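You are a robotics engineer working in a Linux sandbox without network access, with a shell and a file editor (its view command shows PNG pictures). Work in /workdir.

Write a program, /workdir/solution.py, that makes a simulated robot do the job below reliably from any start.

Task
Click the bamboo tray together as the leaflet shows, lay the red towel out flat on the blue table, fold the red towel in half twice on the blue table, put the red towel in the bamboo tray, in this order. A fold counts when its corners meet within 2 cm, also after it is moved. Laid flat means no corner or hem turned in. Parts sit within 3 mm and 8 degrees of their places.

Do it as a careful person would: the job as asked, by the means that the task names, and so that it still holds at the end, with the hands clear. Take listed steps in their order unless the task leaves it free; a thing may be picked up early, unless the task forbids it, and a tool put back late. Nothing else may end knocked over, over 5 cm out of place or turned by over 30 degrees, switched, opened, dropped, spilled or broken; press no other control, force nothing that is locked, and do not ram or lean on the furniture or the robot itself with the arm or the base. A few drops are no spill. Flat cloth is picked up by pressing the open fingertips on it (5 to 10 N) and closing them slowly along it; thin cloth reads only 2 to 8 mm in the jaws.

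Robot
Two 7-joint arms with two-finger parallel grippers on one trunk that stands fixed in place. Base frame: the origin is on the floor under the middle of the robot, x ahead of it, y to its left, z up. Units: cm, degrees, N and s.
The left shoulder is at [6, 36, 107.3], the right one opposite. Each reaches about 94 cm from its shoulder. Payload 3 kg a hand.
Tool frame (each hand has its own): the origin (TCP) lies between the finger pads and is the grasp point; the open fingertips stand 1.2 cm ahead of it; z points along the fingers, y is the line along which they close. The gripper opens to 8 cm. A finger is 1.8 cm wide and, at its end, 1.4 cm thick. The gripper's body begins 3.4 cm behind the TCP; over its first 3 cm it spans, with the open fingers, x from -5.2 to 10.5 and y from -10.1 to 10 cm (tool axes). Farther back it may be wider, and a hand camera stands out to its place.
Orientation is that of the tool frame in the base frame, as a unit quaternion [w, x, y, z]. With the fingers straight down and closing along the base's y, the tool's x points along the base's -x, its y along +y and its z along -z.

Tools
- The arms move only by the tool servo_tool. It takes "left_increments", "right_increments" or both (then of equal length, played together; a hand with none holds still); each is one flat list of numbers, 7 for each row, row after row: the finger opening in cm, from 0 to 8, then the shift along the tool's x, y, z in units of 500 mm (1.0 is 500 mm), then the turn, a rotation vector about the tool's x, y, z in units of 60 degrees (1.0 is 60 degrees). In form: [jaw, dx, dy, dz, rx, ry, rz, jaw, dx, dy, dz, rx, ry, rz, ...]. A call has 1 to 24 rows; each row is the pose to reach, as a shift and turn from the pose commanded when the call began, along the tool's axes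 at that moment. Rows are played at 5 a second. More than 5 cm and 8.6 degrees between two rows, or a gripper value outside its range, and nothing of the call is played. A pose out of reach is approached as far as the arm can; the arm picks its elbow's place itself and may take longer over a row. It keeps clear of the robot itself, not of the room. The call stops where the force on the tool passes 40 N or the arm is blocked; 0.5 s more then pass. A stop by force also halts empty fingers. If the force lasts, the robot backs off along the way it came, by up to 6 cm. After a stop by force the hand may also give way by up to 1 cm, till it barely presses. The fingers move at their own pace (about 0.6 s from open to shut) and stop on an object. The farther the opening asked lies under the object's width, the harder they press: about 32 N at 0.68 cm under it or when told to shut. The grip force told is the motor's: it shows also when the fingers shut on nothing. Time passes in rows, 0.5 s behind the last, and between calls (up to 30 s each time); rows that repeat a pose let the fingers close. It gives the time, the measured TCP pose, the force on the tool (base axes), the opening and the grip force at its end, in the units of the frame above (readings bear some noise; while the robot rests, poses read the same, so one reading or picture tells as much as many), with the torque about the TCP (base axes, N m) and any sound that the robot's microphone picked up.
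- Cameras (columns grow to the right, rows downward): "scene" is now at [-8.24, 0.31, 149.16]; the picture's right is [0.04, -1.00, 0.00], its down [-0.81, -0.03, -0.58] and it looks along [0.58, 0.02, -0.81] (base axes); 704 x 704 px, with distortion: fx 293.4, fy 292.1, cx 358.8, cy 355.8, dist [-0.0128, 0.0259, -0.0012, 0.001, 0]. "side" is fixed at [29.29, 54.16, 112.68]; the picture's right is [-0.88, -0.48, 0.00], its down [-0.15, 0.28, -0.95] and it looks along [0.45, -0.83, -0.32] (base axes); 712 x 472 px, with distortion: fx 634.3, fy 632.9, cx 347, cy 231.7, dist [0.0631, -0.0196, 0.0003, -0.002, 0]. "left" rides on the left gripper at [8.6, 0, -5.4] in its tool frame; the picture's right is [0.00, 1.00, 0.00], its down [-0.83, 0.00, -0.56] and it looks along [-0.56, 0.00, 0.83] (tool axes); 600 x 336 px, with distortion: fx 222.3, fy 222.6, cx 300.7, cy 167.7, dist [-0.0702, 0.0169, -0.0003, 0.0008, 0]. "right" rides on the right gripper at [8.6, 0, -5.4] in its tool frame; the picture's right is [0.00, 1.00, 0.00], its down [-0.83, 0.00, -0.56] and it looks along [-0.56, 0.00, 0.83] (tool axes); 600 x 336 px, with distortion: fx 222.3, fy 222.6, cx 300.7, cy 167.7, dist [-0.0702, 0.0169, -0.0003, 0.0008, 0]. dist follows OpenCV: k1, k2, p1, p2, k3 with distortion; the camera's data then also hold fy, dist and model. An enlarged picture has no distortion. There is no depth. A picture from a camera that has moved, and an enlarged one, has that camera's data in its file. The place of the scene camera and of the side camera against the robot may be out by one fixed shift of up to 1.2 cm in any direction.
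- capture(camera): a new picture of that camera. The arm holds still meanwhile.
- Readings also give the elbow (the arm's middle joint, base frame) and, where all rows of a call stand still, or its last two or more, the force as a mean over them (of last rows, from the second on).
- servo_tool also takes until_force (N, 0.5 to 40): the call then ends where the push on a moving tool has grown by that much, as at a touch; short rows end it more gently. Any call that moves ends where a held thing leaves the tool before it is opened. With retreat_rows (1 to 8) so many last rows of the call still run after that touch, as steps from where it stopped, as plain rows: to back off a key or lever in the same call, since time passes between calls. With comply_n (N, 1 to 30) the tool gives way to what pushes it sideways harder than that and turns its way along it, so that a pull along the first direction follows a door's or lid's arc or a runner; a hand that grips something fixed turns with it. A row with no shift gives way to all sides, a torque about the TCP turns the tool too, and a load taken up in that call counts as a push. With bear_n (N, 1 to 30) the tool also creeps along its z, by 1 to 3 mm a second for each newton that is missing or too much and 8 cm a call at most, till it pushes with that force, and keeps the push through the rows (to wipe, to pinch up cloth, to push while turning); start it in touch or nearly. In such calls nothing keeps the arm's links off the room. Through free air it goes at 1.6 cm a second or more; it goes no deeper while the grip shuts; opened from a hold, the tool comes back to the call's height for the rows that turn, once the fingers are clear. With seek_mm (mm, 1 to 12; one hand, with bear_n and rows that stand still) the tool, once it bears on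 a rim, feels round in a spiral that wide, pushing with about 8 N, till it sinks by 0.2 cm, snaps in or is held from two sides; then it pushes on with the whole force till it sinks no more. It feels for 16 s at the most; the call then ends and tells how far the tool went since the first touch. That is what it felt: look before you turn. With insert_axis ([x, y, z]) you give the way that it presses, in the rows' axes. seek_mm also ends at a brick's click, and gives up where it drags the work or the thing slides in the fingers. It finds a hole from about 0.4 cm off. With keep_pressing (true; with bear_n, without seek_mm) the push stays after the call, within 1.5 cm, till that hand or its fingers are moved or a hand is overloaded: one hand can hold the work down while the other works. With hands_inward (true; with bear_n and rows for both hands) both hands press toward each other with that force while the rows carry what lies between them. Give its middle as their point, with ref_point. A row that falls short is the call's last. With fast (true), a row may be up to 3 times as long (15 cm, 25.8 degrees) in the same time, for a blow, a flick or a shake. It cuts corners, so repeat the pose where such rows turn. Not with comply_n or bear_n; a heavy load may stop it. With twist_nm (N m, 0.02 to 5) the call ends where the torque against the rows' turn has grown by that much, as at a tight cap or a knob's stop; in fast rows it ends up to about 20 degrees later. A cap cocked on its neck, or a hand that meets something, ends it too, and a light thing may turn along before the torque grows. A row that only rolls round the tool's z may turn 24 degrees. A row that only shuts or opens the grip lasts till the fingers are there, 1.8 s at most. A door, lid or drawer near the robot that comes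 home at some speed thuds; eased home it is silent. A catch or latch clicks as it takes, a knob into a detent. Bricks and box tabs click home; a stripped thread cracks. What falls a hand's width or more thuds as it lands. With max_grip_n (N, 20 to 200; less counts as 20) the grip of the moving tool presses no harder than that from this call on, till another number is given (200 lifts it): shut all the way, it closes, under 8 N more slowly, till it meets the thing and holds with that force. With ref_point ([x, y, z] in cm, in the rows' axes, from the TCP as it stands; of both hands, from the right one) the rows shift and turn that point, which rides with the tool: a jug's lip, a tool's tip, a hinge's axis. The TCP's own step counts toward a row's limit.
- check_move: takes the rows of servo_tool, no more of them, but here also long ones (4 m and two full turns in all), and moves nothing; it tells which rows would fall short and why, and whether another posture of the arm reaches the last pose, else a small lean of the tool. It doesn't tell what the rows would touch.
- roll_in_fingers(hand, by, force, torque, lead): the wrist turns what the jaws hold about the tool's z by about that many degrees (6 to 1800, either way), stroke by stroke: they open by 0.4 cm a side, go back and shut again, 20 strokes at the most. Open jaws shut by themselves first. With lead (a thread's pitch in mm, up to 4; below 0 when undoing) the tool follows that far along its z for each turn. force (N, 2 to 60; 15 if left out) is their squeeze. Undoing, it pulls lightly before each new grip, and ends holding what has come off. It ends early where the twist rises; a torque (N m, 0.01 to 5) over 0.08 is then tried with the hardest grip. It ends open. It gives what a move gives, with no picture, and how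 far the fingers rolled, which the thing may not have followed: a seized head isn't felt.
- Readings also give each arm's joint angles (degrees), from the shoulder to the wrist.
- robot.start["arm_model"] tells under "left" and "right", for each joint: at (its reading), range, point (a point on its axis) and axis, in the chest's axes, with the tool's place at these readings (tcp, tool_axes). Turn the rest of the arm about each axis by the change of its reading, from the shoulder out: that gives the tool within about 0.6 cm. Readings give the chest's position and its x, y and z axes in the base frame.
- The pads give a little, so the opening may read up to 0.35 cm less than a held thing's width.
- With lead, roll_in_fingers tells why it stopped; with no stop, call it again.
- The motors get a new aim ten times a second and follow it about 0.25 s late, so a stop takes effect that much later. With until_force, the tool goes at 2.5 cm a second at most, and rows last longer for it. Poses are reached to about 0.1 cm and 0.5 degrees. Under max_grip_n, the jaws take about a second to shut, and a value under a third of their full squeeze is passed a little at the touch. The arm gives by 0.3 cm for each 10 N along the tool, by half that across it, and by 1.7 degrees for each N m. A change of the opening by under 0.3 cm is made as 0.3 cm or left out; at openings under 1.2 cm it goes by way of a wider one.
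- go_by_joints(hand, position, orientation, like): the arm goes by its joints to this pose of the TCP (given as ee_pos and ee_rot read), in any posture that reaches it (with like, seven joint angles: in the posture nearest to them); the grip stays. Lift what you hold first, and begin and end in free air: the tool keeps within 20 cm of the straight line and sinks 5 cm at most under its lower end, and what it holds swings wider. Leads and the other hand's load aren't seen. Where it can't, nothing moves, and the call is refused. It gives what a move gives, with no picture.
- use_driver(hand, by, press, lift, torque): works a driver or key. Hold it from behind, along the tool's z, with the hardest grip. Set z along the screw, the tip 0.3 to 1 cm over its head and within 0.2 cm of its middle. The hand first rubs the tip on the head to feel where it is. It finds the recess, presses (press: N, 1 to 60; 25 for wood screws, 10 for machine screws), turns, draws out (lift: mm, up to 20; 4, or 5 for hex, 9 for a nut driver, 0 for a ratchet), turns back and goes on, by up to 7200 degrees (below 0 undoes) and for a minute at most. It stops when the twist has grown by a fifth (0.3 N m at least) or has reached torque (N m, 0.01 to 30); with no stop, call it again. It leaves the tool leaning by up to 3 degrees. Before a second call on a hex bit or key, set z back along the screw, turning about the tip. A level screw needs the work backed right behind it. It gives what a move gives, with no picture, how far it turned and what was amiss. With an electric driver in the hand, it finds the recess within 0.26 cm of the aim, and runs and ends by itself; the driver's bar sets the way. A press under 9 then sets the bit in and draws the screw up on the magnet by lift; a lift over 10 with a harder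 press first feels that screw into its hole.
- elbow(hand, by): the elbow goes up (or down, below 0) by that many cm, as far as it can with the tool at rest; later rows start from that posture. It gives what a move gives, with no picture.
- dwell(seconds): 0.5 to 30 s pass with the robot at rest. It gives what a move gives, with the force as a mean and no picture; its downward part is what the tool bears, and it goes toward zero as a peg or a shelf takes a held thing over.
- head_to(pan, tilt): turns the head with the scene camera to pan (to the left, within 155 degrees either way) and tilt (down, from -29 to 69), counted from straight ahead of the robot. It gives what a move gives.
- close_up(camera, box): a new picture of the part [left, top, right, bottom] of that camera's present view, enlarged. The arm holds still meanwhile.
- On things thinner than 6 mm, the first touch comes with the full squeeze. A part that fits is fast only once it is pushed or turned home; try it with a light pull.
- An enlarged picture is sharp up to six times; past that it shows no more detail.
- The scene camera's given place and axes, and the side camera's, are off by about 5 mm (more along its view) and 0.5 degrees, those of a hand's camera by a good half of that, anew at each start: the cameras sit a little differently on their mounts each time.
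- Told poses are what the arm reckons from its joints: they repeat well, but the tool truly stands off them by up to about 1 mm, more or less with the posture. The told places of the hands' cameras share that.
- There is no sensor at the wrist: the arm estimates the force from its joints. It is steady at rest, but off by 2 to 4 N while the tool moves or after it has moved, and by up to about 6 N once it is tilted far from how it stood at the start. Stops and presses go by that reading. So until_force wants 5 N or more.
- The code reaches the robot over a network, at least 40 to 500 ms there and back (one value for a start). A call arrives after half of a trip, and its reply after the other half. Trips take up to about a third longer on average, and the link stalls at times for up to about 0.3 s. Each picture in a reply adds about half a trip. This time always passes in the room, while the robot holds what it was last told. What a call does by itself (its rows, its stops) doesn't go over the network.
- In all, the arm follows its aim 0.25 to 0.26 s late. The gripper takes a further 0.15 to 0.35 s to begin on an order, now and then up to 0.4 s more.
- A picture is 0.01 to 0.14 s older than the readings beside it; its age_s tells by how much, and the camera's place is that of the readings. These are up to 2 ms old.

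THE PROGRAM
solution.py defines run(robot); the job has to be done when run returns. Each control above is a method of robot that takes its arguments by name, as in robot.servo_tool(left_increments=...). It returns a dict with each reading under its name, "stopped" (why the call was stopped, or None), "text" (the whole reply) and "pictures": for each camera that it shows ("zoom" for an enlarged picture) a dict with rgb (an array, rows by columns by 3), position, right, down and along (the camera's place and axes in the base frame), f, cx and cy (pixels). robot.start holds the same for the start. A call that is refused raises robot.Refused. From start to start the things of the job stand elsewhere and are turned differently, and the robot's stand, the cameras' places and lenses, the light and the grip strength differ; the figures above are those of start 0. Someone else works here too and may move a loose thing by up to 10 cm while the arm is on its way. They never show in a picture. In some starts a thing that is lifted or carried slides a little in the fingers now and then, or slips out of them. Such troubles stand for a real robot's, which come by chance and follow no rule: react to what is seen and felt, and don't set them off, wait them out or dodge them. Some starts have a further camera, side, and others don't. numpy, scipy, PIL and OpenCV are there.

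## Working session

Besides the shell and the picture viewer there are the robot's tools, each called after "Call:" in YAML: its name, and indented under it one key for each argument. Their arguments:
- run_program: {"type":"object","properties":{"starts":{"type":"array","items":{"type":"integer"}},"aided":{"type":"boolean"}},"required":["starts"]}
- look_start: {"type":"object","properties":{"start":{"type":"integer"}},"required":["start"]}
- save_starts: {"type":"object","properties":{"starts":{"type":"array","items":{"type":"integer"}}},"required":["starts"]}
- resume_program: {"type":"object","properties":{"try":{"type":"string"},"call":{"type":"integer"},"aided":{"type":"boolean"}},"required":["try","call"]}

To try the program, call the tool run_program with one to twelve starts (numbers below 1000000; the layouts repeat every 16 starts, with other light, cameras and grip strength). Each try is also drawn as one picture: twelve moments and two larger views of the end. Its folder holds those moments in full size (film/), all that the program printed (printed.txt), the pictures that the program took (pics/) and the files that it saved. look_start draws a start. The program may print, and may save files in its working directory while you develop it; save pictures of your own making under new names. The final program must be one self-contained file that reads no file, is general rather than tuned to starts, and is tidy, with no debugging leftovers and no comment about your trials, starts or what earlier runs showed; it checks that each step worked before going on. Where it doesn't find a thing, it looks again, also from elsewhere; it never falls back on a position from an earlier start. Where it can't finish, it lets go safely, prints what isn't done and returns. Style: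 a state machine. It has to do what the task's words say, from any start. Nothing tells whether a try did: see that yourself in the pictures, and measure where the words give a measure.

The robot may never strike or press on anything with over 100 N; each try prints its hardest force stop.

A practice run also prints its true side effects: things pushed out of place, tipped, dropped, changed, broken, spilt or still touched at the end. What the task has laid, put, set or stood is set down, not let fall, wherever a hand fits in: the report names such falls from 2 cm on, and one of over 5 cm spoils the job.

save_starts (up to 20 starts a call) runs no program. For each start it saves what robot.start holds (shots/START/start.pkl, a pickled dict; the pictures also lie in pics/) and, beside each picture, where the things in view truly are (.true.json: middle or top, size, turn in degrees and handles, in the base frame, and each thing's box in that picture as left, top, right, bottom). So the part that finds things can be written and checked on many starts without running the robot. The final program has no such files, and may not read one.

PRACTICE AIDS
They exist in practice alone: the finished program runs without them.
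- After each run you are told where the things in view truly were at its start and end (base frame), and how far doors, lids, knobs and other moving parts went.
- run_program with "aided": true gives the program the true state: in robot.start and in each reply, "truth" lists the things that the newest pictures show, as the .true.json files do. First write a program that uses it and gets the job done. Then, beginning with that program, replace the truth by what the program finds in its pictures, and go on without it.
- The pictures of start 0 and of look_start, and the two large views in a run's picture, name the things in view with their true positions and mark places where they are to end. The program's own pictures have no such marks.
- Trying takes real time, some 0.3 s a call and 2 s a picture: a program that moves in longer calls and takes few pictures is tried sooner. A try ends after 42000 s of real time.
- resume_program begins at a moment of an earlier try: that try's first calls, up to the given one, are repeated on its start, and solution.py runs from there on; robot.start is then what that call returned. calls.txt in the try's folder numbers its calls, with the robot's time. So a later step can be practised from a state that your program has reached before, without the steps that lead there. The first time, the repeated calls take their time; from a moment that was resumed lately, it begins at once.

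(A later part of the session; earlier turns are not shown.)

Call:
run_program:
  starts: [304,305,307,309,308,310,311,313,314,315,317,319]
  aided: true

```text
start 304: the program ran to its end; ended at 600 s after 263 calls; force stops 0; side effects: none; picture: runs/033_start304/film.png
truly, at the start (base frame, cm): bamboo tray middle [73.0, -53.0, 75.7], turned -104.0 degrees; back board middle [76.8, -27.6, 76.6], turned -92.0 degrees; name block middle [67.9, -29.5, 76.1], turned -69.0 degrees; black side rail middle [76.1, -12.9, 74.8], turned -117.0 degrees; black side rail middle [51.1, -20.6, 74.8], turned -170.0 degrees; red towel middle [68.8, 11.5, 74.1], its own corners [[49.5, -12.9, 74.1], [84.3, -14.3, 76.0], [87.9, 34.9, 74.1], [52.5, 37.0, 74.1]], 100% lying open; blue table top [81.5, -15.0, 74.0], turned -90.0 degrees; bamboo tray top [73.0, -53.0, 74.6], turned -104.0 degrees
truly, at the end (base frame, cm): bamboo tray middle [60.0, -21.3, 75.7], turned -180.0 degrees; back board middle [60.1, -36.7, 77.2], turned -179.0 degrees; name block middle [60.0, -6.0, 76.7], turned 0.0 degrees; black side rail middle [71.7, -21.3, 78.2], turned 0.0 degrees; black side rail middle [48.3, -21.4, 78.2], turned -180.0 degrees; red towel middle [58.2, -21.6, 75.1], its own corners [[49.1, -10.0, 74.9], [49.9, -9.8, 74.9], [50.0, -9.8, 74.7], [50.2, -9.7, 75.2]], 26% lying open; blue table top [81.5, -15.0, 74.0], turned -90.0 degrees; bamboo tray top [60.0, -21.3, 74.6], turned -180.0 degrees

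start 305: the program ran to its end; ended at 426 s after 228 calls; force stops 0; side effects: none; picture: runs/033_start305/film.png
truly, at the start (base frame, cm): bamboo tray middle [58.2, -40.4, 75.7], turned 73.0 degrees; back board middle [66.3, -9.3, 76.7], turned -92.0 degrees; name block middle [56.6, -13.0, 76.1], turned -89.0 degrees; black side rail middle [74.2, -6.9, 74.8], turned 10.0 degrees; black side rail middle [40.4, -14.1, 75.7], turned -119.0 degrees; red towel middle [53.7, 18.5, 74.1], its own corners [[31.8, -3.6, 74.1], [66.9, -8.9, 74.1], [75.2, 39.6, 74.1], [40.2, 45.7, 74.1]], 100% lying open; blue table top [66.5, -5.0, 74.0], turned -90.0 degrees; bamboo tray top [58.2, -40.4, 74.6], turned 73.0 degrees
truly, at the end (base frame, cm): bamboo tray middle [50.0, -32.6, 75.7], turned 0.0 degrees; back board middle [50.1, -17.2, 77.2], turned 179.0 degrees; name block middle [49.9, -48.1, 76.7], turned 180.0 degrees; black side rail middle [38.3, -32.5, 78.2], turned 180.0 degrees; black side rail middle [61.7, -32.7, 78.2], turned 179.0 degrees; red towel middle [48.1, -32.3, 75.1], its own corners [[39.3, -20.7, 74.9], [39.9, -20.5, 74.9], [40.1, -20.5, 74.7], [39.8, -20.5, 75.1]], 26% lying open; blue table top [66.5, -5.0, 74.0], turned -90.0 degrees; bamboo tray top [50.0, -32.6, 74.6], turned 0.0 degrees

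start 307: the program ran to its end; ended at 515 s after 290 calls; force stops 0; side effects: none; picture: runs/033_start307/film.png
truly, at the start (base frame, cm): bamboo tray middle [64.5, -40.6, 75.7], turned 79.0 degrees; back board middle [78.5, -9.9, 76.6], turned -61.0 degrees; name block middle [50.6, -4.6, 76.2], turned -173.0 degrees; black side rail middle [58.4, -17.8, 74.8], turned -100.0 degrees; red towel middle [64.2, 21.8, 74.2], its own corners [[52.9, -6.9, 74.1], [86.9, 1.1, 74.4], [75.5, 49.7, 74.1], [41.0, 41.4, 74.1]], 100% lying open; blue table top [76.5, -5.0, 74.0], turned -90.0 degrees; bamboo tray top [64.5, -40.6, 74.6], turned 79.0 degrees
truly, at the end (base frame, cm): bamboo tray middle [54.8, -25.8, 75.7], turned -1.0 degrees; back board middle [54.9, -10.4, 77.2], turned 179.0 degrees; name block middle [54.6, -41.2, 76.7], turned -180.0 degrees; black side rail middle [66.5, -25.9, 78.2], turned -1.0 degrees; black side rail middle [43.1, -25.7, 78.2], turned -1.0 degrees; red towel middle [53.5, -25.5, 75.0], its own corners [[44.9, -13.9, 75.0], [44.9, -13.7, 74.9], [45.4, -13.8, 74.7], [45.0, -13.6, 75.2]], 27% lying open; blue table top [76.5, -5.0, 74.0], turned -90.0 degrees; bamboo tray top [54.8, -25.8, 74.6], turned -1.0 degrees

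start 309: the program ran to its end; ended at 599 s after 274 calls; force stops 0; side effects: none; picture: runs/033_start309/film.png
truly, at the start (base frame, cm): bamboo tray middle [57.3, -37.8, 75.7], turned 75.0 degrees; back board middle [73.8, -6.5, 76.6], turned -96.0 degrees; name block middle [67.5, -9.2, 76.1], turned -56.0 degrees; black side rail middle [49.1, -0.9, 74.8], turned -136.0 degrees; black side rail middle [54.4, -14.7, 74.8], turned 115.0 degrees; red towel middle [57.6, 24.2, 74.1], its own corners [[47.7, -5.0, 75.8], [81.3, 4.8, 75.2], [67.5, 52.7, 74.1], [33.5, 42.6, 73.8]], 100% lying open; blue table top [71.5, 0.0, 74.0], turned -90.0 degrees; bamboo tray top [57.3, -37.8, 74.6], turned 75.0 degrees
truly, at the end (base frame, cm): bamboo tray middle [50.0, -29.1, 75.7], turned 0.0 degrees; back board middle [50.0, -13.7, 77.2], turned 179.0 degrees; name block middle [49.9, -44.5, 76.7], turned -180.0 degrees; black side rail middle [61.7, -29.2, 78.2], turned 0.0 degrees; black side rail middle [38.3, -29.1, 78.2], turned 180.0 degrees; red towel middle [48.1, -28.9, 75.1], its own corners [[39.1, -17.3, 74.9], [40.1, -17.1, 74.9], [40.0, -17.2, 74.7], [40.3, -16.9, 75.2]], 26% lying open; blue table top [71.5, 0.0, 74.0], turned -90.0 degrees; bamboo tray top [50.0, -29.1, 74.6], turned 0.0 degrees
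pick: the rail is not squarely in the fingers

start 308: the program ran to its end; ended at 614 s after 310 calls; force stops 0; side effects: none; picture: runs/033_start308/film.png
truly, at the start (base frame, cm): bamboo tray middle [60.1, -40.2, 75.7], turned 30.0 degrees; back board middle [67.3, -5.2, 76.6], turned -83.0 degrees; name block middle [72.2, -3.1, 76.1], turned -103.0 degrees; black side rail middle [46.3, -0.2, 74.8], turned -93.0 degrees; black side rail middle [57.2, -9.5, 74.8], turned 180.0 degrees; red towel middle [59.0, 20.0, 75.9], its own corners [[49.7, 30.1, 76.2], [51.1, 10.4, 74.1], [70.0, 12.7, 74.5], [70.1, 26.8, 74.1]], 23% lying open; blue table top [71.5, 0.0, 74.0], turned -90.0 degrees; bamboo tray top [60.1, -40.2, 74.6], turned 30.0 degrees
truly, at the end (base frame, cm): bamboo tray middle [50.1, -28.8, 75.7], turned 0.0 degrees; back board middle [50.3, -13.4, 77.2], turned 180.0 degrees; name block middle [50.1, -44.2, 76.7], turned -180.0 degrees; black side rail middle [38.4, -28.7, 78.2], turned 179.0 degrees; black side rail middle [61.8, -28.9, 78.2], turned 0.0 degrees; red towel middle [41.9, 3.9, 74.5], its own corners [[33.1, 15.5, 74.0], [33.6, 15.2, 73.9], [33.7, 15.6, 73.7], [33.5, 15.7, 74.4]], 26% lying open; blue table top [71.5, 0.0, 74.0], turned -90.0 degrees; bamboo tray top [50.1, -28.8, 74.6], turned 0.0 degrees

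start 310: the program ran to its end; ended at 666 s after 315 calls; force stops 2, the hardest at 61 N; side effects: none; picture: runs/033_start310/film.png
truly, at the start (base frame, cm): bamboo tray middle [71.5, -47.8, 75.7], turned 87.0 degrees; back board middle [75.6, -14.5, 76.6], turned -64.0 degrees; name block middle [59.4, -23.1, 76.1], turned -168.0 degrees; black side rail middle [68.0, 1.6, 74.8], turned -95.0 degrees; black side rail middle [59.7, -13.1, 74.8], turned 65.0 degrees; red towel middle [64.0, 15.1, 75.9], its own corners [[54.6, 25.2, 76.2], [56.1, 5.4, 74.1], [75.0, 7.8, 74.5], [75.1, 21.8, 74.1]], 23% lying open; blue table top [76.5, -5.0, 74.0], turned -90.0 degrees; bamboo tray top [71.5, -47.8, 74.6], turned 87.0 degrees
truly, at the end (base frame, cm): bamboo tray middle [54.3, -47.6, 75.7], turned 2.0 degrees; back board middle [53.7, -32.2, 77.2], turned -178.0 degrees; name block middle [55.0, -63.0, 76.7], turned -177.0 degrees; black side rail middle [42.6, -48.1, 78.2], turned 2.0 degrees; black side rail middle [66.0, -47.2, 78.2], turned -178.0 degrees; red towel middle [60.7, 9.7, 74.1], its own corners [[42.8, 34.7, 74.3], [78.1, 34.6, 74.1], [77.7, -14.8, 75.1], [43.8, -13.0, 74.1]], 100% lying open; blue table top [76.5, -5.0, 74.0], turned -90.0 degrees; bamboo tray top [54.3, -47.6, 74.6], turned 2.0 degrees

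start 311: the program ran to its end; ended at 627 s after 340 calls; force stops 0; side effects: none; picture: runs/033_start311/film.png
truly, at the start (base frame, cm): bamboo tray middle [56.5, -39.9, 75.7], turned 6.0 degrees; back board middle [71.9, -5.4, 76.6], turned -70.0 degrees; name block middle [62.8, -3.0, 76.1], turned 10.0 degrees; black side rail middle [57.9, -12.3, 74.8], turned -43.0 degrees; black side rail middle [48.9, 0.1, 74.8], turned -88.0 degrees; red towel middle [59.0, 15.1, 75.9], its own corners [[49.6, 25.2, 76.2], [51.1, 5.4, 74.1], [70.0, 7.7, 74.5], [70.1, 21.8, 74.1]], 23% lying open; blue table top [71.5, -5.0, 74.0], turned -90.0 degrees; bamboo tray top [56.5, -39.9, 74.6], turned 6.0 degrees; leaflet middle [89.6, -12.5, 87.3], turned -82.0 degrees
truly, at the end (base frame, cm): bamboo tray middle [50.0, -28.8, 75.7], turned 0.0 degrees; back board middle [50.0, -13.4, 77.2], turned 180.0 degrees; name block middle [50.0, -44.2, 76.7], turned 1.0 degrees; black side rail middle [38.3, -28.8, 78.2], turned 180.0 degrees; black side rail middle [61.7, -28.8, 78.2], turned 180.0 degrees; red towel middle [48.3, -28.8, 75.2], its own corners [[39.1, -18.4, 76.4], [40.5, -17.1, 75.0], [40.3, -17.0, 75.3], [39.7, -16.9, 74.7]], 26% lying open; blue table top [71.5, -5.0, 74.0], turned -90.0 degrees; bamboo tray top [50.0, -28.8, 74.6], turned 0.0 degrees
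align: what the hand held has slipped out of it
stand_up: what the hand held has slipped out of it

start 313: the program ran to its end; ended at 646 s after 330 calls; force stops 0; side effects: none; picture: runs/033_start313/film.png
truly, at the start (base frame, cm): bamboo tray middle [68.0, -25.5, 75.7], turned -89.0 degrees; back board middle [76.1, 1.5, 76.6], turned -78.0 degrees; name block middle [71.4, -9.1, 76.1], turned -176.0 degrees; black side rail middle [64.1, 10.3, 74.8], turned 99.0 degrees; black side rail middle [51.6, -5.8, 75.7], turned -83.0 degrees; red towel middle [64.0, 25.1, 75.9], its own corners [[54.6, 35.2, 76.2], [56.1, 15.4, 74.1], [75.0, 17.7, 74.5], [75.1, 31.8, 74.1]], 23% lying open; blue table top [76.5, 5.0, 74.0], turned -90.0 degrees; bamboo tray top [68.0, -25.5, 74.6], turned -89.0 degrees
truly, at the end (base frame, cm): bamboo tray middle [54.6, -42.2, 75.7], turned -1.0 degrees; back board middle [54.8, -26.7, 77.2], turned 0.0 degrees; name block middle [54.4, -57.5, 76.7], turned -1.0 degrees; black side rail middle [66.3, -42.3, 78.2], turned -1.0 degrees; black side rail middle [42.9, -42.0, 78.2], turned -1.0 degrees; red towel middle [67.2, 3.4, 75.1], its own corners [[72.0, -11.9, 74.3], [72.4, 14.0, 74.9], [55.0, 17.5, 74.2], [52.7, -9.6, 76.3]], 38% lying open; blue table top [76.5, 5.0, 74.0], turned -90.0 degrees; bamboo tray top [54.6, -42.2, 74.6], turned -1.0 degrees; leaflet middle [91.2, 11.2, 87.3], turned -93.0 degrees

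start 314: the program ran to its end; ended at 550 s after 284 calls; force stops 0; side effects: none; picture: runs/033_start314/film.png
truly, at the start (base frame, cm): bamboo tray middle [61.8, -47.8, 75.7], turned 172.0 degrees; back board middle [72.8, -8.7, 76.6], turned -81.0 degrees; name block middle [80.6, -15.3, 76.1], turned 27.0 degrees; black side rail middle [53.4, -20.7, 74.8], turned -115.0 degrees; black side rail middle [58.3, -5.4, 74.8], turned 95.0 degrees; red towel middle [64.0, 10.1, 75.9], its own corners [[54.6, 20.2, 76.2], [56.1, 0.4, 74.1], [75.0, 2.7, 74.5], [75.1, 16.8, 74.1]], 23% lying open; bamboo tray top [61.8, -47.8, 74.6], turned 172.0 degrees
truly, at the end (base frame, cm): bamboo tray middle [55.0, -25.5, 75.7], turned -179.0 degrees; back board middle [55.1, -40.9, 77.2], turned -179.0 degrees; name block middle [54.8, -10.1, 76.7], turned 0.0 degrees; black side rail middle [43.3, -25.6, 78.2], turned -179.0 degrees; black side rail middle [66.7, -25.3, 78.2], turned 1.0 degrees; red towel middle [53.6, -25.5, 75.2], its own corners [[43.9, -15.0, 75.8], [45.4, -13.7, 74.9], [45.3, -13.9, 75.2], [45.1, -13.8, 74.7]], 26% lying open; blue table top [76.5, -10.0, 74.0], turned -90.0 degrees; bamboo tray top [55.0, -25.5, 74.6], turned -179.0 degrees

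start 315: the program ran to its end; ended at 626 s after 303 calls; force stops 0; side effects: none; picture: runs/033_start315/film.png
truly, at the start (base frame, cm): bamboo tray middle [62.7, -31.3, 75.7], turned 179.0 degrees; back board middle [76.5, 0.2, 76.6], turned -80.0 degrees; name block middle [84.3, -12.3, 76.1], turned 156.0 degrees; black side rail middle [63.3, -7.7, 74.8], turned -103.0 degrees; black side rail middle [58.7, 2.6, 74.8], turned -69.0 degrees; red towel middle [64.0, 20.1, 75.9], its own corners [[54.6, 30.2, 76.2], [56.1, 10.4, 74.1], [75.0, 12.7, 74.5], [75.1, 26.8, 74.1]], 23% lying open; blue table top [76.5, 0.0, 74.0], turned -90.0 degrees; bamboo tray top [62.7, -31.3, 74.6], turned 179.0 degrees
truly, at the end (base frame, cm): bamboo tray middle [54.8, -47.0, 75.7], turned 179.0 degrees; back board middle [54.6, -62.4, 77.2], turned 179.0 degrees; name block middle [55.1, -31.6, 76.7], turned 178.0 degrees; black side rail middle [43.1, -46.8, 78.2], turned 179.0 degrees; black side rail middle [66.5, -47.2, 78.2], turned 179.0 degrees; red towel middle [69.0, 6.3, 75.5], its own corners [[69.5, -10.0, 75.5], [74.7, -15.3, 74.1], [54.6, 16.5, 74.1], [77.5, 7.6, 74.6]], 33% lying open; blue table top [76.5, 0.0, 74.0], turned -90.0 degrees; bamboo tray top [54.8, -47.0, 74.6], turned 179.0 degrees; leaflet middle [100.6, 4.1, 87.3], turned -88.0 degrees
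spread: the fingers do not get down to the towel

start 317: the program ran to its end; ended at 699 s after 345 calls; force stops 0; side effects: none; picture: runs/033_start317/film.png
truly, at the start (base frame, cm): bamboo tray middle [68.2, -33.5, 75.7], turned -17.0 degrees; back board middle [77.5, -0.7, 76.6], turned -86.0 degrees; name block middle [74.1, 3.6, 76.1], turned 92.0 degrees; black side rail middle [56.3, 10.5, 74.8], turned -84.0 degrees; black side rail middle [56.9, -6.4, 74.8], turned -111.0 degrees; red towel middle [64.0, 25.0, 75.9], its own corners [[54.7, 35.1, 76.2], [56.1, 15.4, 74.1], [75.0, 17.7, 74.5], [75.1, 31.8, 74.1]], 23% lying open; blue table top [76.5, 5.0, 74.0], turned -90.0 degrees; bamboo tray top [68.2, -33.5, 74.6], turned -17.0 degrees
truly, at the end (base frame, cm): bamboo tray middle [54.9, -24.2, 75.7], turned 0.0 degrees; back board middle [55.0, -8.8, 77.2], turned 0.0 degrees; name block middle [54.9, -39.5, 76.7], turned 0.0 degrees; black side rail middle [43.2, -24.1, 78.2], turned 180.0 degrees; black side rail middle [66.6, -24.2, 78.2], turned 180.0 degrees; red towel middle [53.5, -24.4, 75.0], its own corners [[44.8, -12.2, 75.0], [46.5, -12.1, 75.3], [46.4, -12.5, 75.2], [44.8, -13.1, 75.1]], 26% lying open; blue table top [76.5, 5.0, 74.0], turned -90.0 degrees; bamboo tray top [54.9, -24.2, 74.6], turned 0.0 degrees
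pick: the fingers do not get down round the rail

start 319: the program ran to its end; ended at 510 s after 267 calls; force stops 0; side effects: none; picture: runs/033_start319/film.png
truly, at the start (base frame, cm): bamboo tray middle [67.3, -50.4, 75.7], turned -105.0 degrees; back board middle [76.5, -15.4, 76.6], turned -115.0 degrees; name block middle [62.4, -28.2, 76.1], turned 123.0 degrees; black side rail middle [52.8, -10.1, 74.8], turned 79.0 degrees; black side rail middle [48.9, -25.7, 74.8], turned 131.0 degrees; red towel middle [64.0, 5.1, 75.9], its own corners [[54.6, 15.2, 76.2], [56.1, -4.6, 74.1], [75.0, -2.3, 74.5], [75.1, 11.8, 74.1]], 23% lying open; blue table top [76.5, -15.0, 74.0], turned -90.0 degrees; bamboo tray top [67.3, -50.4, 74.6], turned -105.0 degrees
truly, at the end (base frame, cm): bamboo tray middle [54.6, -47.2, 75.7], turned -178.0 degrees; back board middle [55.3, -62.6, 77.2], turned -177.0 degrees; name block middle [54.0, -31.8, 76.7], turned -178.0 degrees; black side rail middle [66.3, -46.7, 78.2], turned -178.0 degrees; black side rail middle [43.0, -47.7, 78.2], turned -178.0 degrees; red towel middle [56.3, 1.2, 74.4], its own corners [[59.5, 15.7, 74.2], [64.5, -16.4, 74.3], [39.2, -13.8, 69.1], [38.8, 20.3, 73.8]], 60% lying open; blue table top [76.5, -15.0, 74.0], turned -90.0 degrees; bamboo tray top [54.6, -47.2, 74.6], turned -178.0 degrees
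Not done: lay the towel flat, fold it, fold it again, put it in the tray.
```

```bash
cd /workdir/dev && python3 sumc.py 033 | cut -c1-520; python3 f1.py 033
```

```text
##### 304 L0 0 asm 0
 379.7 slips 0 troubles 0
  <42:1.03 49 35 50 35> 
  FOLD p <45:0.51 24 36 24 35> g0.7 DRAW_TO_EDGE <46:0.50 24 35 25 33> g0.9 FOLD_AGAIN c0.3/0.29 <50:0.27 24 19 25 19> g1.1 DRAW_TO_EDGE <51:0.25 24 19 25 17> g1.1 STOW <55:0.25 24 19 25 17> g1.1 STOW c0.47/0.46 CHECK_STOWED <59:0.26 24 18 25 18> g1.2 FINAL  [0.8, 0.9, 0.2, 1.2, 0.4, 0.5] END 2342
##### 305 L1 0 asm 0
 249.9 slips 0 troubles 0
  <34:1.03 50 36 49 35> 
  FOLD p <37:0.51 24 36 25 35> g0.8 DRAW_TO_EDGE <38:0.50 24 35 25 33> g1.0 FOLD_AGAIN c0.32/0.28 <42:0.27 24 19 25 19> g0.9 DRAW_TO_EDGE <43:0.25 24 18 25 16> g0.9 STOW <47:0.25 23 16 25 17> g0.9 STOW c0.56/0.45 CHECK_STOWED <51:0.27 24 18 24 19> g0.8 FINAL  [0.6, 0.8, 0.3, 0.6, 0.2, 0.5] END 1781
##### 307 L3 0 asm 0
 317.2 slips 0 troubles 0
  <52:1.00 49 35 48 35> DRAG <53:1.02 50 36 49 35> 
  FOLD p <56:0.51 24 36 24 35> g0.5 DRAW_TO_EDGE <57:0.50 25 35 24 33> g0.6 FOLD_AGAIN c0.29/0.31 <61:0.27 24 19 25 19> g0.8 DRAW_TO_EDGE <62:0.25 24 18 25 17> g0.8 DRAW_TO_EDGE <63:0.25 24 17 25 17> g0.8 STOW <67:0.25 24 18 25 17> g0.8 STOW c0.56/0.49 CHECK_STOWED <71:0.27 24 20 24 18> g0.7 FINAL  [0.2, 0.6, 0.5, 0.4, 0.3, 0.7] END 2148
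##### 308 L4 0 asm 0
 274.3 slips 0 troubles 0
  <34:0.23 20 18 14 21> 
  SPREAD O(52,20 w86 s17) p span 28.4 <38:0.66 33 34 35 30> DRAW_TO_EDGE <39:0.65 32 33 35 30> LAY_OUT c0.2/0.99 span 30.4 <43:0.84 38 34 47 29> 
  SPREAD O(51,2 w173 s25) p span 26.0 <46:0.65 34 31 36 30> DRAW_TO_EDGE <47:0.63 34 30 36 29> LAY_OUT c0.2/0.2 <51:1.01 49 35 50 34> 
  FOLD p <54:0.50 23 36 24 35> g0.6 DRAW_TO_EDGE <55:0.49 24 34 25 33> g0.9 FOLD_AGAIN c0.31/0.31 <59:0.27 24 19 25 18> g0.6 DRAW_TO_EDGE <60:0.25 24 16 25 17> g0.7 STOW CAPPED END 2744
##### 309 L5 0 asm 0
 374.1 slips 0 troubles 1
  <44:1.03 49 36 50 34> DRAG <45:1.03 50 35 50 35> 
  FOLD p <48:0.52 24 36 25 35> g1.1 DRAW_TO_EDGE <49:0.50 24 35 25 33> g1.2 FOLD_AGAIN c0.32/0.29 <53:0.27 24 18 26 18> g1.2 DRAW_TO_EDGE <54:0.24 25 15 26 16> g1.2 STOW <58:0.25 25 16 26 16> g1.2 STOW c0.54/0.48 CHECK_STOWED <62:0.26 24 17 25 18> g1.3 FINAL  [1.0, 0.9, 0.2, 1.3, 0.4, 0.7] END 2351
##### 310 L6 0 asm 0
 334.1 slips 0 troubles 0
  <36:0.24 19 20 18 16> 
  SPREAD O(57,15 w86 s16) p span 28.4 <40:0.57 28 31 35 27> 
  SPREAD O(54,4 w76 s22) p span 28.3 <43:0.67 35 31 37 33> DRAW_TO_EDGE <44:0.67 33 34 37 34> DRAW_TO_EDGE <45:0.65 34 32 37 32> LAY_OUT c0.18/0.18 <49:0.99 48 35 48 34> DRAG <50:1.00 47 35 49 35> SMOOTH <51:1.00 47 35 49 35> SMOOTH <52:1.00 48 35 48 35> 
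  SPREAD O(47,11 w90 s41) p p span 41.4 <55:0.86 47 31 49 29> DRAW_TO_EDGE <56:0.84 48 30 49 28> LAY_OUT c0.19/0.19 <60:1.02 49 34 49 35> SMOOTH CAPPED END 2812
##### 311 L7 0 asm 0
 345.2 slips 2 troubles 2
  <44:0.23 20 20 17 16> 
  SPREAD O(53,15 w86 s16) p span 28.3 <48:0.58 34 33 33 23> DRAW_TO_EDGE <49:0.57 34 33 35 22> LAY_OUT c0.19/0.19 <53:1.00 49 35 49 34> SMOOTH <54:1.00 49 35 49 34> 
  FOLD p <57:0.51 24 35 25 34> g1.2 DRAW_TO_EDGE <58:0.51 24 36 25 33> g1.3 FOLD_AGAIN c0.3/0.3 <62:0.28 23 18 25 19> g2.2 DRAW_TO_EDGE <63:0.26 22 18 25 19> g2.1 STOW <67:0.27 22 18 25 19> g2.1 STOW c0.53/0.49 CHECK_STOWED <71:0.27 24 19 24 19> g2.4 FINAL  [2.4, 2.1, 0.4, 2.3, 0.9, 0.9] END 2673
##### 313 L9 0 asm 0
 277.3 slips 0 troubles 0
  <41:0.24 20 18 14 22> 
  SPREAD O(57,25 w86 s16) p span 28.4 <45:0.65 28 34 35 30> 
  SPREAD O(53,5 w77 s22) p span 24.1 <48:0.54 28 29 37 30> 
  SPREAD O(61,15 w15 s24) p p span 27.1 <51:0.33 36 14 32 19> g4.5 DRAW_TO_EDGE <52:0.32 36 15 32 20> DRAW_TO_EDGE <53:0.33 37 15 32 18> 
  SPREAD O(42,2 w93 s32) p <57:0.39 27 19 40 22> 
  SPREAD O(65,15 w40 s19) p p span 22.1 <61:0.67 31 38 27 40> DRAW_TO_EDGE <62:0.68 31 38 28 40> DRAW_TO_EDGE <63:0.68 31 38 27 40> DRAW_TO_EDGE <64:0.68 30 40 27 40> 
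  SPREAD O(44,0 w89 s23) p p span 24.0 CAPPED END 3217
##### 314 L10 0 asm 0
 274.0 slips 0 troubles 0
  <34:0.24 19 21 17 16> 
  SPREAD O(58,10 w86 s16) p span 28.3 <38:0.57 34 28 35 26> DRAW_TO_EDGE <39:0.55 33 27 35 25> LAY_OUT c0.21/0.19 <43:1.00 49 35 49 35> 
  FOLD p <46:0.50 24 35 25 34> g1.8 DRAW_TO_EDGE <47:0.51 23 36 25 34> g1.8 FOLD_AGAIN c0.3/0.29 <51:0.28 23 18 24 19> g2.0 DRAW_TO_EDGE <52:0.26 22 18 24 18> g2.0 STOW <56:0.27 22 18 24 18> g2.0 STOW c0.53/0.53 CHECK_STOWED <60:0.27 23 20 24 19> g2.2 FINAL  [2.2, 1.9, 0.4, 2.0, 0.4, 0.5] END 2423
##### 315 L11 0 asm 0
 293.9 slips 0 troubles 0
  <38:0.24 19 20 17 17> 
  SPREAD O(58,21 w86 s17) p span 28.3 <42:0.62 34 31 35 28> DRAW_TO_EDGE <43:0.60 33 30 35 28> LAY_OUT c0.24/1.14 <47:0.88 38 33 48 32> 
  SPREAD O(54,34 w15 s23) p p span 26.5 <50:0.48 20 27 33 32> 
  SPREAD O(66,8 w9 s25) p span 27.0 <53:0.31 24 18 32 20> g4.4 
  SPREAD O(75,12 w25 s19) p TROUBLE the fingers do not get down to the towel 
  RECOVER CLEAR_TABLE <56:0.29 20 17 32 21> 
  SPREAD O(67,2 w73 s29) p p span 28.4 CAPPED END 3020
##### 317 L13 0 asm 0
 357.4 slips 0 troubles 1
  <42:0.24 20 19 14 22> 
  SPREAD O(57,25 w86 s16) p span 28.4 <46:0.61 27 37 34 25> 
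  SPREAD O(53,6 w61 s21) p span 21.9 <49:0.56 32 31 31 28> DRAW_TO_EDGE <50:0.60 31 37 35 25> LAY_OUT c0.2/0.2 span 30.5 <54:1.00 50 34 49 35> DRAG <55:1.02 49 35 49 36> 
  FOLD p <58:0.52 25 37 24 36> g0.9 DRAW_TO_EDGE <59:0.52 25 37 25 35> g0.8 FOLD_AGAIN c0.26/0.3 <63:0.27 24 18 24 18> g1.6 DRAW_TO_EDGE <64:0.26 23 18 24 18> g1.7 STOW <68:0.26 24 18 24 18> g1.7 STOW c0.42/0.49 CHECK_STOWED CAPPED END 2994
##### 319 L15 0 asm 0
 301.0 slips 0 troubles 0
  <36:0.24 19 20 17 16> 
  SPREAD O(57,5 w86 s16) p span 28.2 <40:0.59 31 35 33 26> DRAW_TO_EDGE <41:0.63 31 35 34 31> DRAW_TO_EDGE <42:0.65 32 36 34 30> DRAW_TO_EDGE <43:0.65 32 35 34 30> DRAW_TO_EDGE <44:0.65 32 35 34 30> DRAW_TO_EDGE <45:0.65 32 36 34 30> DRAW_TO_EDGE <46:0.65 33 35 34 30> DRAW_TO_EDGE <47:0.65 33 35 34 30> DRAW_TO_EDGE <48:0.65 32 36 34 30> DRAW_TO_EDGE <49:0.65 32 36 34 30> DRAW_TO_EDGE <50:0.65 33 35 34 30> DRAW_TO_EDGE <51:0.65 33 35 34 30> DRAW_TO_EDGE <52:0.65 32 36 34 30> DRAW_TO_EDGE END 2095
033 304 face +1+1 off far/near [ 0.17  0.03] inset [ 1.20  2.90] n 1 0.28/0.28 drawn 2.3/2.1 2.3/2.1 | top-bot dy  -0.3   0.2 dx 0.6
033 305 face +1+1 off far/near [-0.06  0.00] inset [ 1.30  2.60] n 1 0.24/0.24 drawn 2.0/2.3 2.2/1.9 | top-bot dy  -0.2   0.3 dx 0.6
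033 307 face +1+1 off far/near [-0.17 -0.12] inset [ 1.80  2.80] n 1 0.24/0.27 drawn 1.5/2.5 2.3/2.1 | top-bot dy  -0.4   0.4 dx 0.1
033 308 face +1+1 off far/near [ 0.04 -0.20] inset [ 0.60  2.90] n 1 0.31/0.27 drawn 2.2/2.2 2.2/2.1 | top-bot dy  -0.2   0.3 dx 0.5
033 309 face +1+1 off far/near [-0.14 -0.11] inset [ 0.90  3.00] n 1 0.26/0.29 drawn 2.0/2.3 2.2/2.3 | top-bot dy  -0.3   0.5 dx 0.9
033 311 face -1+1 off far/near [-0.32  0.13] inset [ 2.50  1.60] n 1 0.27/0.3 drawn 1.8/2.3 2.1/1.9 | top-bot dy   0.9   0.1 dx -0.8
033 314 face -1+1 off far/near [-0.30 -0.07] inset [ 2.40  1.30] n 1 0.23/0.25 drawn 2.0/2.0 2.2/2.1 | top-bot dy   1.0  -0.1 dx -1.1
033 317 face +1-1 off far/near [ 0.11 -0.01] inset [ 2.20  1.40] n 1 0.23/0.24 drawn 2.1/2.1 2.4/1.8 | top-bot dy   0.7   0.5 dx 0.5
```

```bash
cd /workdir/dev && cat flat.py show.py && python3 flat.py 033 308:38,39 310:40,43 311:48 313:45,48 314:38 315:42,43 317:46 319:40,41,42 -c 5 2>&1 | tail -3
```

```text
"""flat.py RUN start:n,n ... : rectified scene views of the towel (x up, y left), hand views as they are"""
from lib import *
a=sys.argv[2:]; w=460;c=4
if '-w' in a: k=a.index('-w'); w=int(a[k+1]); del a[k:k+2]
if '-c' in a: k=a.index('-c'); c=int(a[k+1]); del a[k:k+2]
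ims=[]
for x in a:
    s,x=x.split(':'); R=records(f'/workdir/runs/{sys.argv[1]}_start{s}')
    for n in x.split(','):
        r=R[int(n)]; im=bright(cv2.imdecode(r['pic']['rgb'],1)[...,::-1],.7).copy()
        t=[t for t in r['truth'] if t['name']=='red towel']
        if r['camera']=='scene' and t and t[0]['top_z']<90 and abs(r['pose']['left'][1,3]-50)<2:
            v=view_of(r); C=np.array(t[0]['own_corners']); m=(C.max(0)+C.min(0))/2 if np.ptp(C,axis=0).max()>8 else np.array(t[0]['centre'])
            P=grid(m[0]+np.linspace(23,-23,414),m[1]+np.linspace(31,-31,558),[74.2]).reshape(414,558,3)
            im=cv2.remap(im,v.project(P).astype(np.float32),None,cv2.INTER_CUBIC)
            for k,q in enumerate(C): cv2.putText(im,str(k),(int((m[1]+31-q[1])*9)-4,int((m[0]+23-q[0])*9)+4),0,.45,(0,255,0),1)
        elif r['camera']=='scene': im=im[int(im.shape[0]*.2):int(im.shape[0]*.94)]
        cv2.putText(im,f'{s}:{n}',(4,18),0,.6,(0,255,255),2); ims.append(im)
mont(ims,'/workdir/dev/m.png',c,w)
"""show.py start|runfolder n1 n2 ... [-w width] [-c cols]"""
from lib import *
a=sys.argv[1:]; w=500;c=3
if '-w' in a: k=a.index('-w'); w=int(a[k+1]); del a[k:k+2]
if '-c' in a: k=a.index('-c'); c=int(a[k+1]); del a[k:k+2]
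ims=[]
for x in a:
    if ':' in x:
        s,x=x.split(':'); R=records('/workdir/runs/'+s if '_' in s else lastrun(s)); tag=s
    for n in x.split(','):
        r=R[int(n)]; im=bright(cv2.imdecode(r['pic']['rgb'],1)[...,::-1],.7).copy(); cv2.putText(im,f'{tag}:{n} t={r["t"]:.0f}',(4,18),0,.6,(0,255,255),2); ims.append(im)
mont(ims,'/workdir/dev/m.png',c,w)
```

View /workdir/dev/m.png

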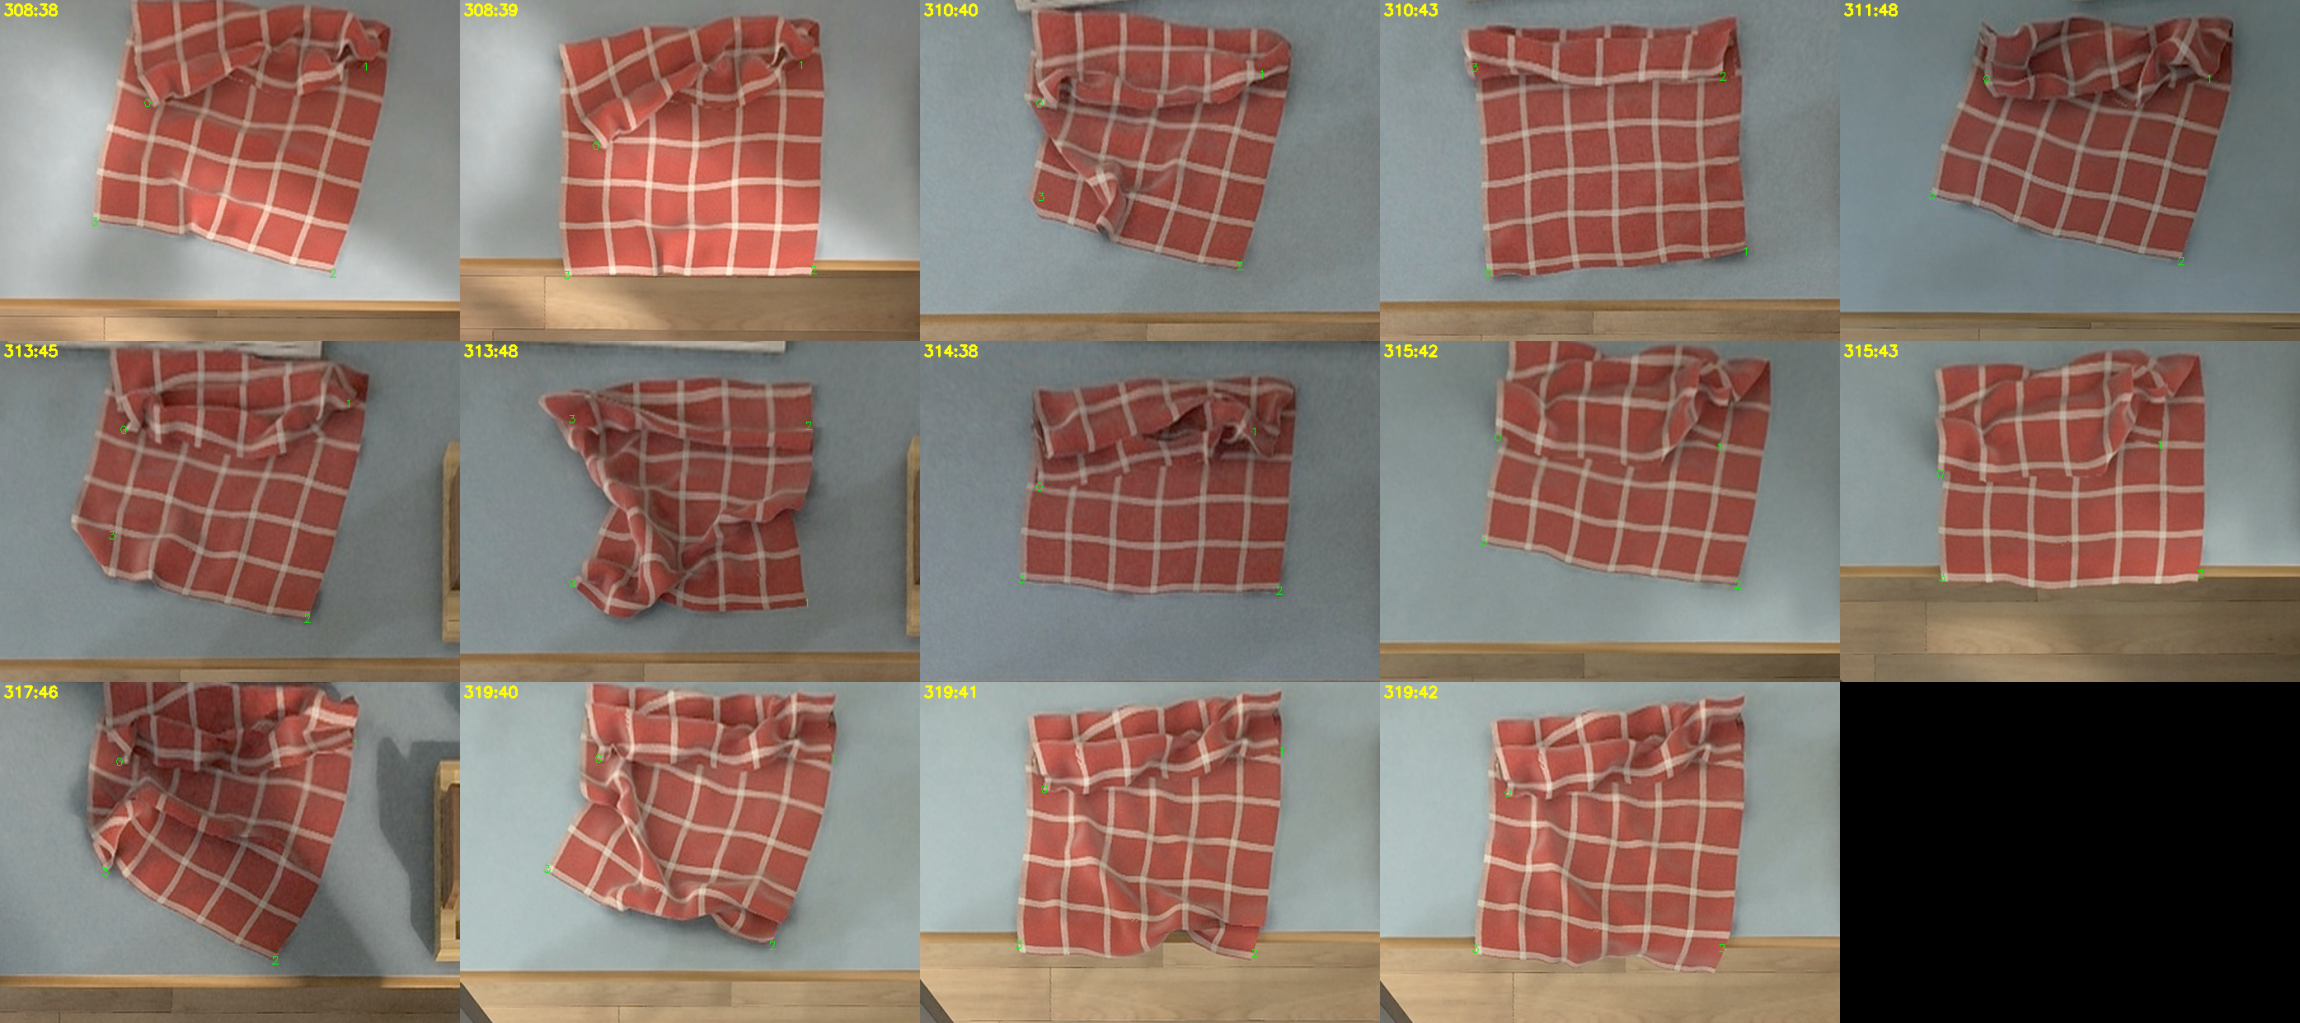

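```bash
cd /workdir/dev && for s in 308 315; do awk '/CLOTH begins/{f=1} f' ../runs/033_start$s/log.txt | grep -A12 "== lay_out" | head -14 | cut -c1-330; done; echo; awk '/CLOTH begins/{f=1} f' ../runs/033_start319/log.txt | grep "front edge\|bore\|down" | head -12 | cut -c1-260; python3 flat.py 033 308:36,37,40,41,43 315:40,41,44,45,47 315:48,49,50,53,56 313:46,47,51,57,61 -c 5
```

```text
 340.1 == lay_out 4 0
 346.8      ! joints [] [] [('left', [33.03, 12.86, 87.13], [31, -8, 16, 166, -110, 32, 61]), ('right', [33.06, -7.51, 87.18], [11, -3, 42, 159, -101, 34, 58])]
 348.1      ! joints [] [] [('left', [33.02, 12.84, 87.14], [31, -8, 16, 166, -110, 32, 61]), ('right', [33.05, -7.52, 87.18], [11, -3, 42, 159, -101, 34, 58])]
 356.1   clamped [(0.2, array([1.9, 0.7, 5.1])), (0.99, array([-0.9, -1.6, -0.9]))] [35.7  17.58 74.72]
 356.1    peek 40 [array([35.7 , 17.58, 74.72]), array([ 35.63, -12.36,  74.63])] [50.4, 15.3, 74.2, 61.4, -12.4, 74.6, 34.1, -13.9, 75.6, 33.9, 19.1, 76.5] 78.30 0.64
 363.0   stretched 30.47 0.20 0.95 
 363.0    peek 41 [array([ 52.08,  17.74, 123.92]), array([ 51.98, -12.73, 123.92])] [52.9, 20.4, 76.9, 51.1, -13.7, 76.7, 51.6, -14.2, 125.8, 52.1, 19.2, 126.4] 126.40 0.08
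 363.0   lay Hold([54.88 33.   75.2 ] way 0 span 30.2 (0, 180) lean [ -0.   0.   0. -21.]) [0. 1. 0.]
 368.8   there ([22.08, 21.49, 131.71], [43, 27, -3, 82, 4, 13, -142]) ([-18.18, -39.4, 128.9], [11, -63, 10, 164, 74, 35, -27])
 376.1    peek 42 [array([69.9 , 33.12, 75.23]), array([39.71, 33.11, 75.3 ])] [72.4, -12.9, 74.1, 37.7, -13.0, 74.1, 38.4, 32.7, 77.0, 71.5, 33.2, 77.6] 77.60 0.97
 383.9   towel 43 0.84 [37.5  33.93 47.02 29.07] [19.56  2.56  1.    6.62] 1.06
 383.9    seen [33.08 36.5  32.83 -1.   66.58 -4.5  61.58 42.25] true [66.4, -4.8, 74.1, 34.2, -1.6, 70.5, 33.9, 36.8, 67.9, 60.4, 43.5, 74.1] 77.10 0.82
 383.9 == spread 4 0
--
 363.7 == lay_out 4 0
 371.0      ! joints [] [] [('left', [37.72, 12.75, 87.14], [28, -3, 12, 160, -115, 30, 60]), ('right', [37.78, -7.58, 87.12], [12, 2, 34, 154, -107, 34, 56])]
 372.4      ! joints [] [] [('left', [37.72, 12.76, 87.14], [28, -3, 12, 160, -115, 30, 60]), ('right', [37.77, -7.58, 87.12], [12, 2, 34, 154, -107, 34, 56])]
 379.7   clamped [(0.24, array([ 0.1, -1.2,  5.1])), (1.14, array([-1. , -1.9,  0.8]))] [40.38 18.04 74.75]
 379.7    peek 44 [array([40.38, 18.04, 74.75]), array([ 40.33, -12.85,  74.58])] [52.6, 20.5, 74.3, 56.1, -9.2, 74.4, 38.4, -13.6, 75.9, 38.9, 19.6, 76.2] 78.80 0.58
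 385.5    peek 45 [array([ 52.14,  17.79, 123.98]), array([ 52.05, -13.  , 124.05])] [49.7, 19.9, 76.2, 48.9, -14.2, 77.3, 51.5, -13.8, 126.4, 52.1, 19.4, 126.0] 126.40 0.10
 385.5   lay Hold([59.59 33.   75.2 ] way 0 span 30.9 (0, 180) lean [ -0.   0.   0. -21.]) [0. 1. 0.]
 391.4   there ([25.8, 20.2, 127.9], [39, 36, 0, 74, 2, -1, -143]) ([-12.8, -41.91, 133.39], [20, -52, 7, 159, 97, 19, -55])
 400.0    peek 46 [array([75.04, 33.05, 75.21]), array([44.07, 33.05, 75.24])] [77.7, -13.4, 74.1, 44.5, -11.6, 74.1, 43.4, 32.7, 77.5, 76.7, 32.9, 77.1] 77.50 0.97
 409.2   towel 47 0.88 [37.85 33.14 48.19 32.32] [8.31 8.38 0.44 4.25] 1.61
 409.2    seen [36.04 35.25 38.79 -2.5  71.79 -5.5  67.54 42.5 ] true [71.9, -5.7, 74.1, 40.4, -1.5, 71.5, 37.9, 37.9, 70.3, 67.2, 43.2, 74.1] 77.40 0.86
 409.2 == spread 4 0
 409.2    option -6.01 Hold([54.46 34.47 75.01] way 15 span 23.1 (0, 180) lean [ 10.   3. -19.  -5.])

 319.5     down [(np.float64(0.19), np.float64(4.6)), (np.float64(0.41), np.float64(8.3))] 
 327.6     bore [(array([57.54, 13.31, 74.33]), np.float64(6.7), 0.45), (array([56.19, -3.23, 74.88]), np.float64(8.3), 0.79)]
 352.3   front edge [53.51 24.   74.  ] [44.01 -5.5  74.  ] depth None front 40.26
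 359.2     down [(np.float64(0.2), np.float64(5.8)), (np.float64(0.3), np.float64(7.1))] 
 363.8     bore [(array([43.08, 15.55, 74.19]), np.float64(6.6), 1.24), (array([ 42.92, -10.43,  74.29]), np.float64(6.6), 1.28)]
 368.1   front edge [37.56 19.16 74.  ] [ 37.07 -13.95  74.  ] depth None front 40.26
 375.0     down [(np.float64(0.23), np.float64(2.8)), (np.float64(0.28), np.float64(11.7))] 
 377.2     bore [(array([44.19, 16.56, 74.19]), np.float64(5.2), 1.24), (array([ 44.2 , -11.51,  74.3 ]), np.float64(7.0), 1.31)]
 380.9   front edge [37.84 19.72 74.  ] [ 35.59 -14.06  74.  ] depth None front 40.26
 387.0     down [(np.float64(0.21), np.float64(7.3)), (np.float64(0.21), np.float64(9.1))] 
 389.4     bore [(array([45.72, 16.92, 74.21]), np.float64(8.6), 1.24), (array([ 45.7 , -11.89,  74.22]), np.float64(7.7), 1.3)]
 393.0   front edge [38.18 20.08 74.  ] [ 36.56 -14.39  74.  ] depth None front 40.26
```

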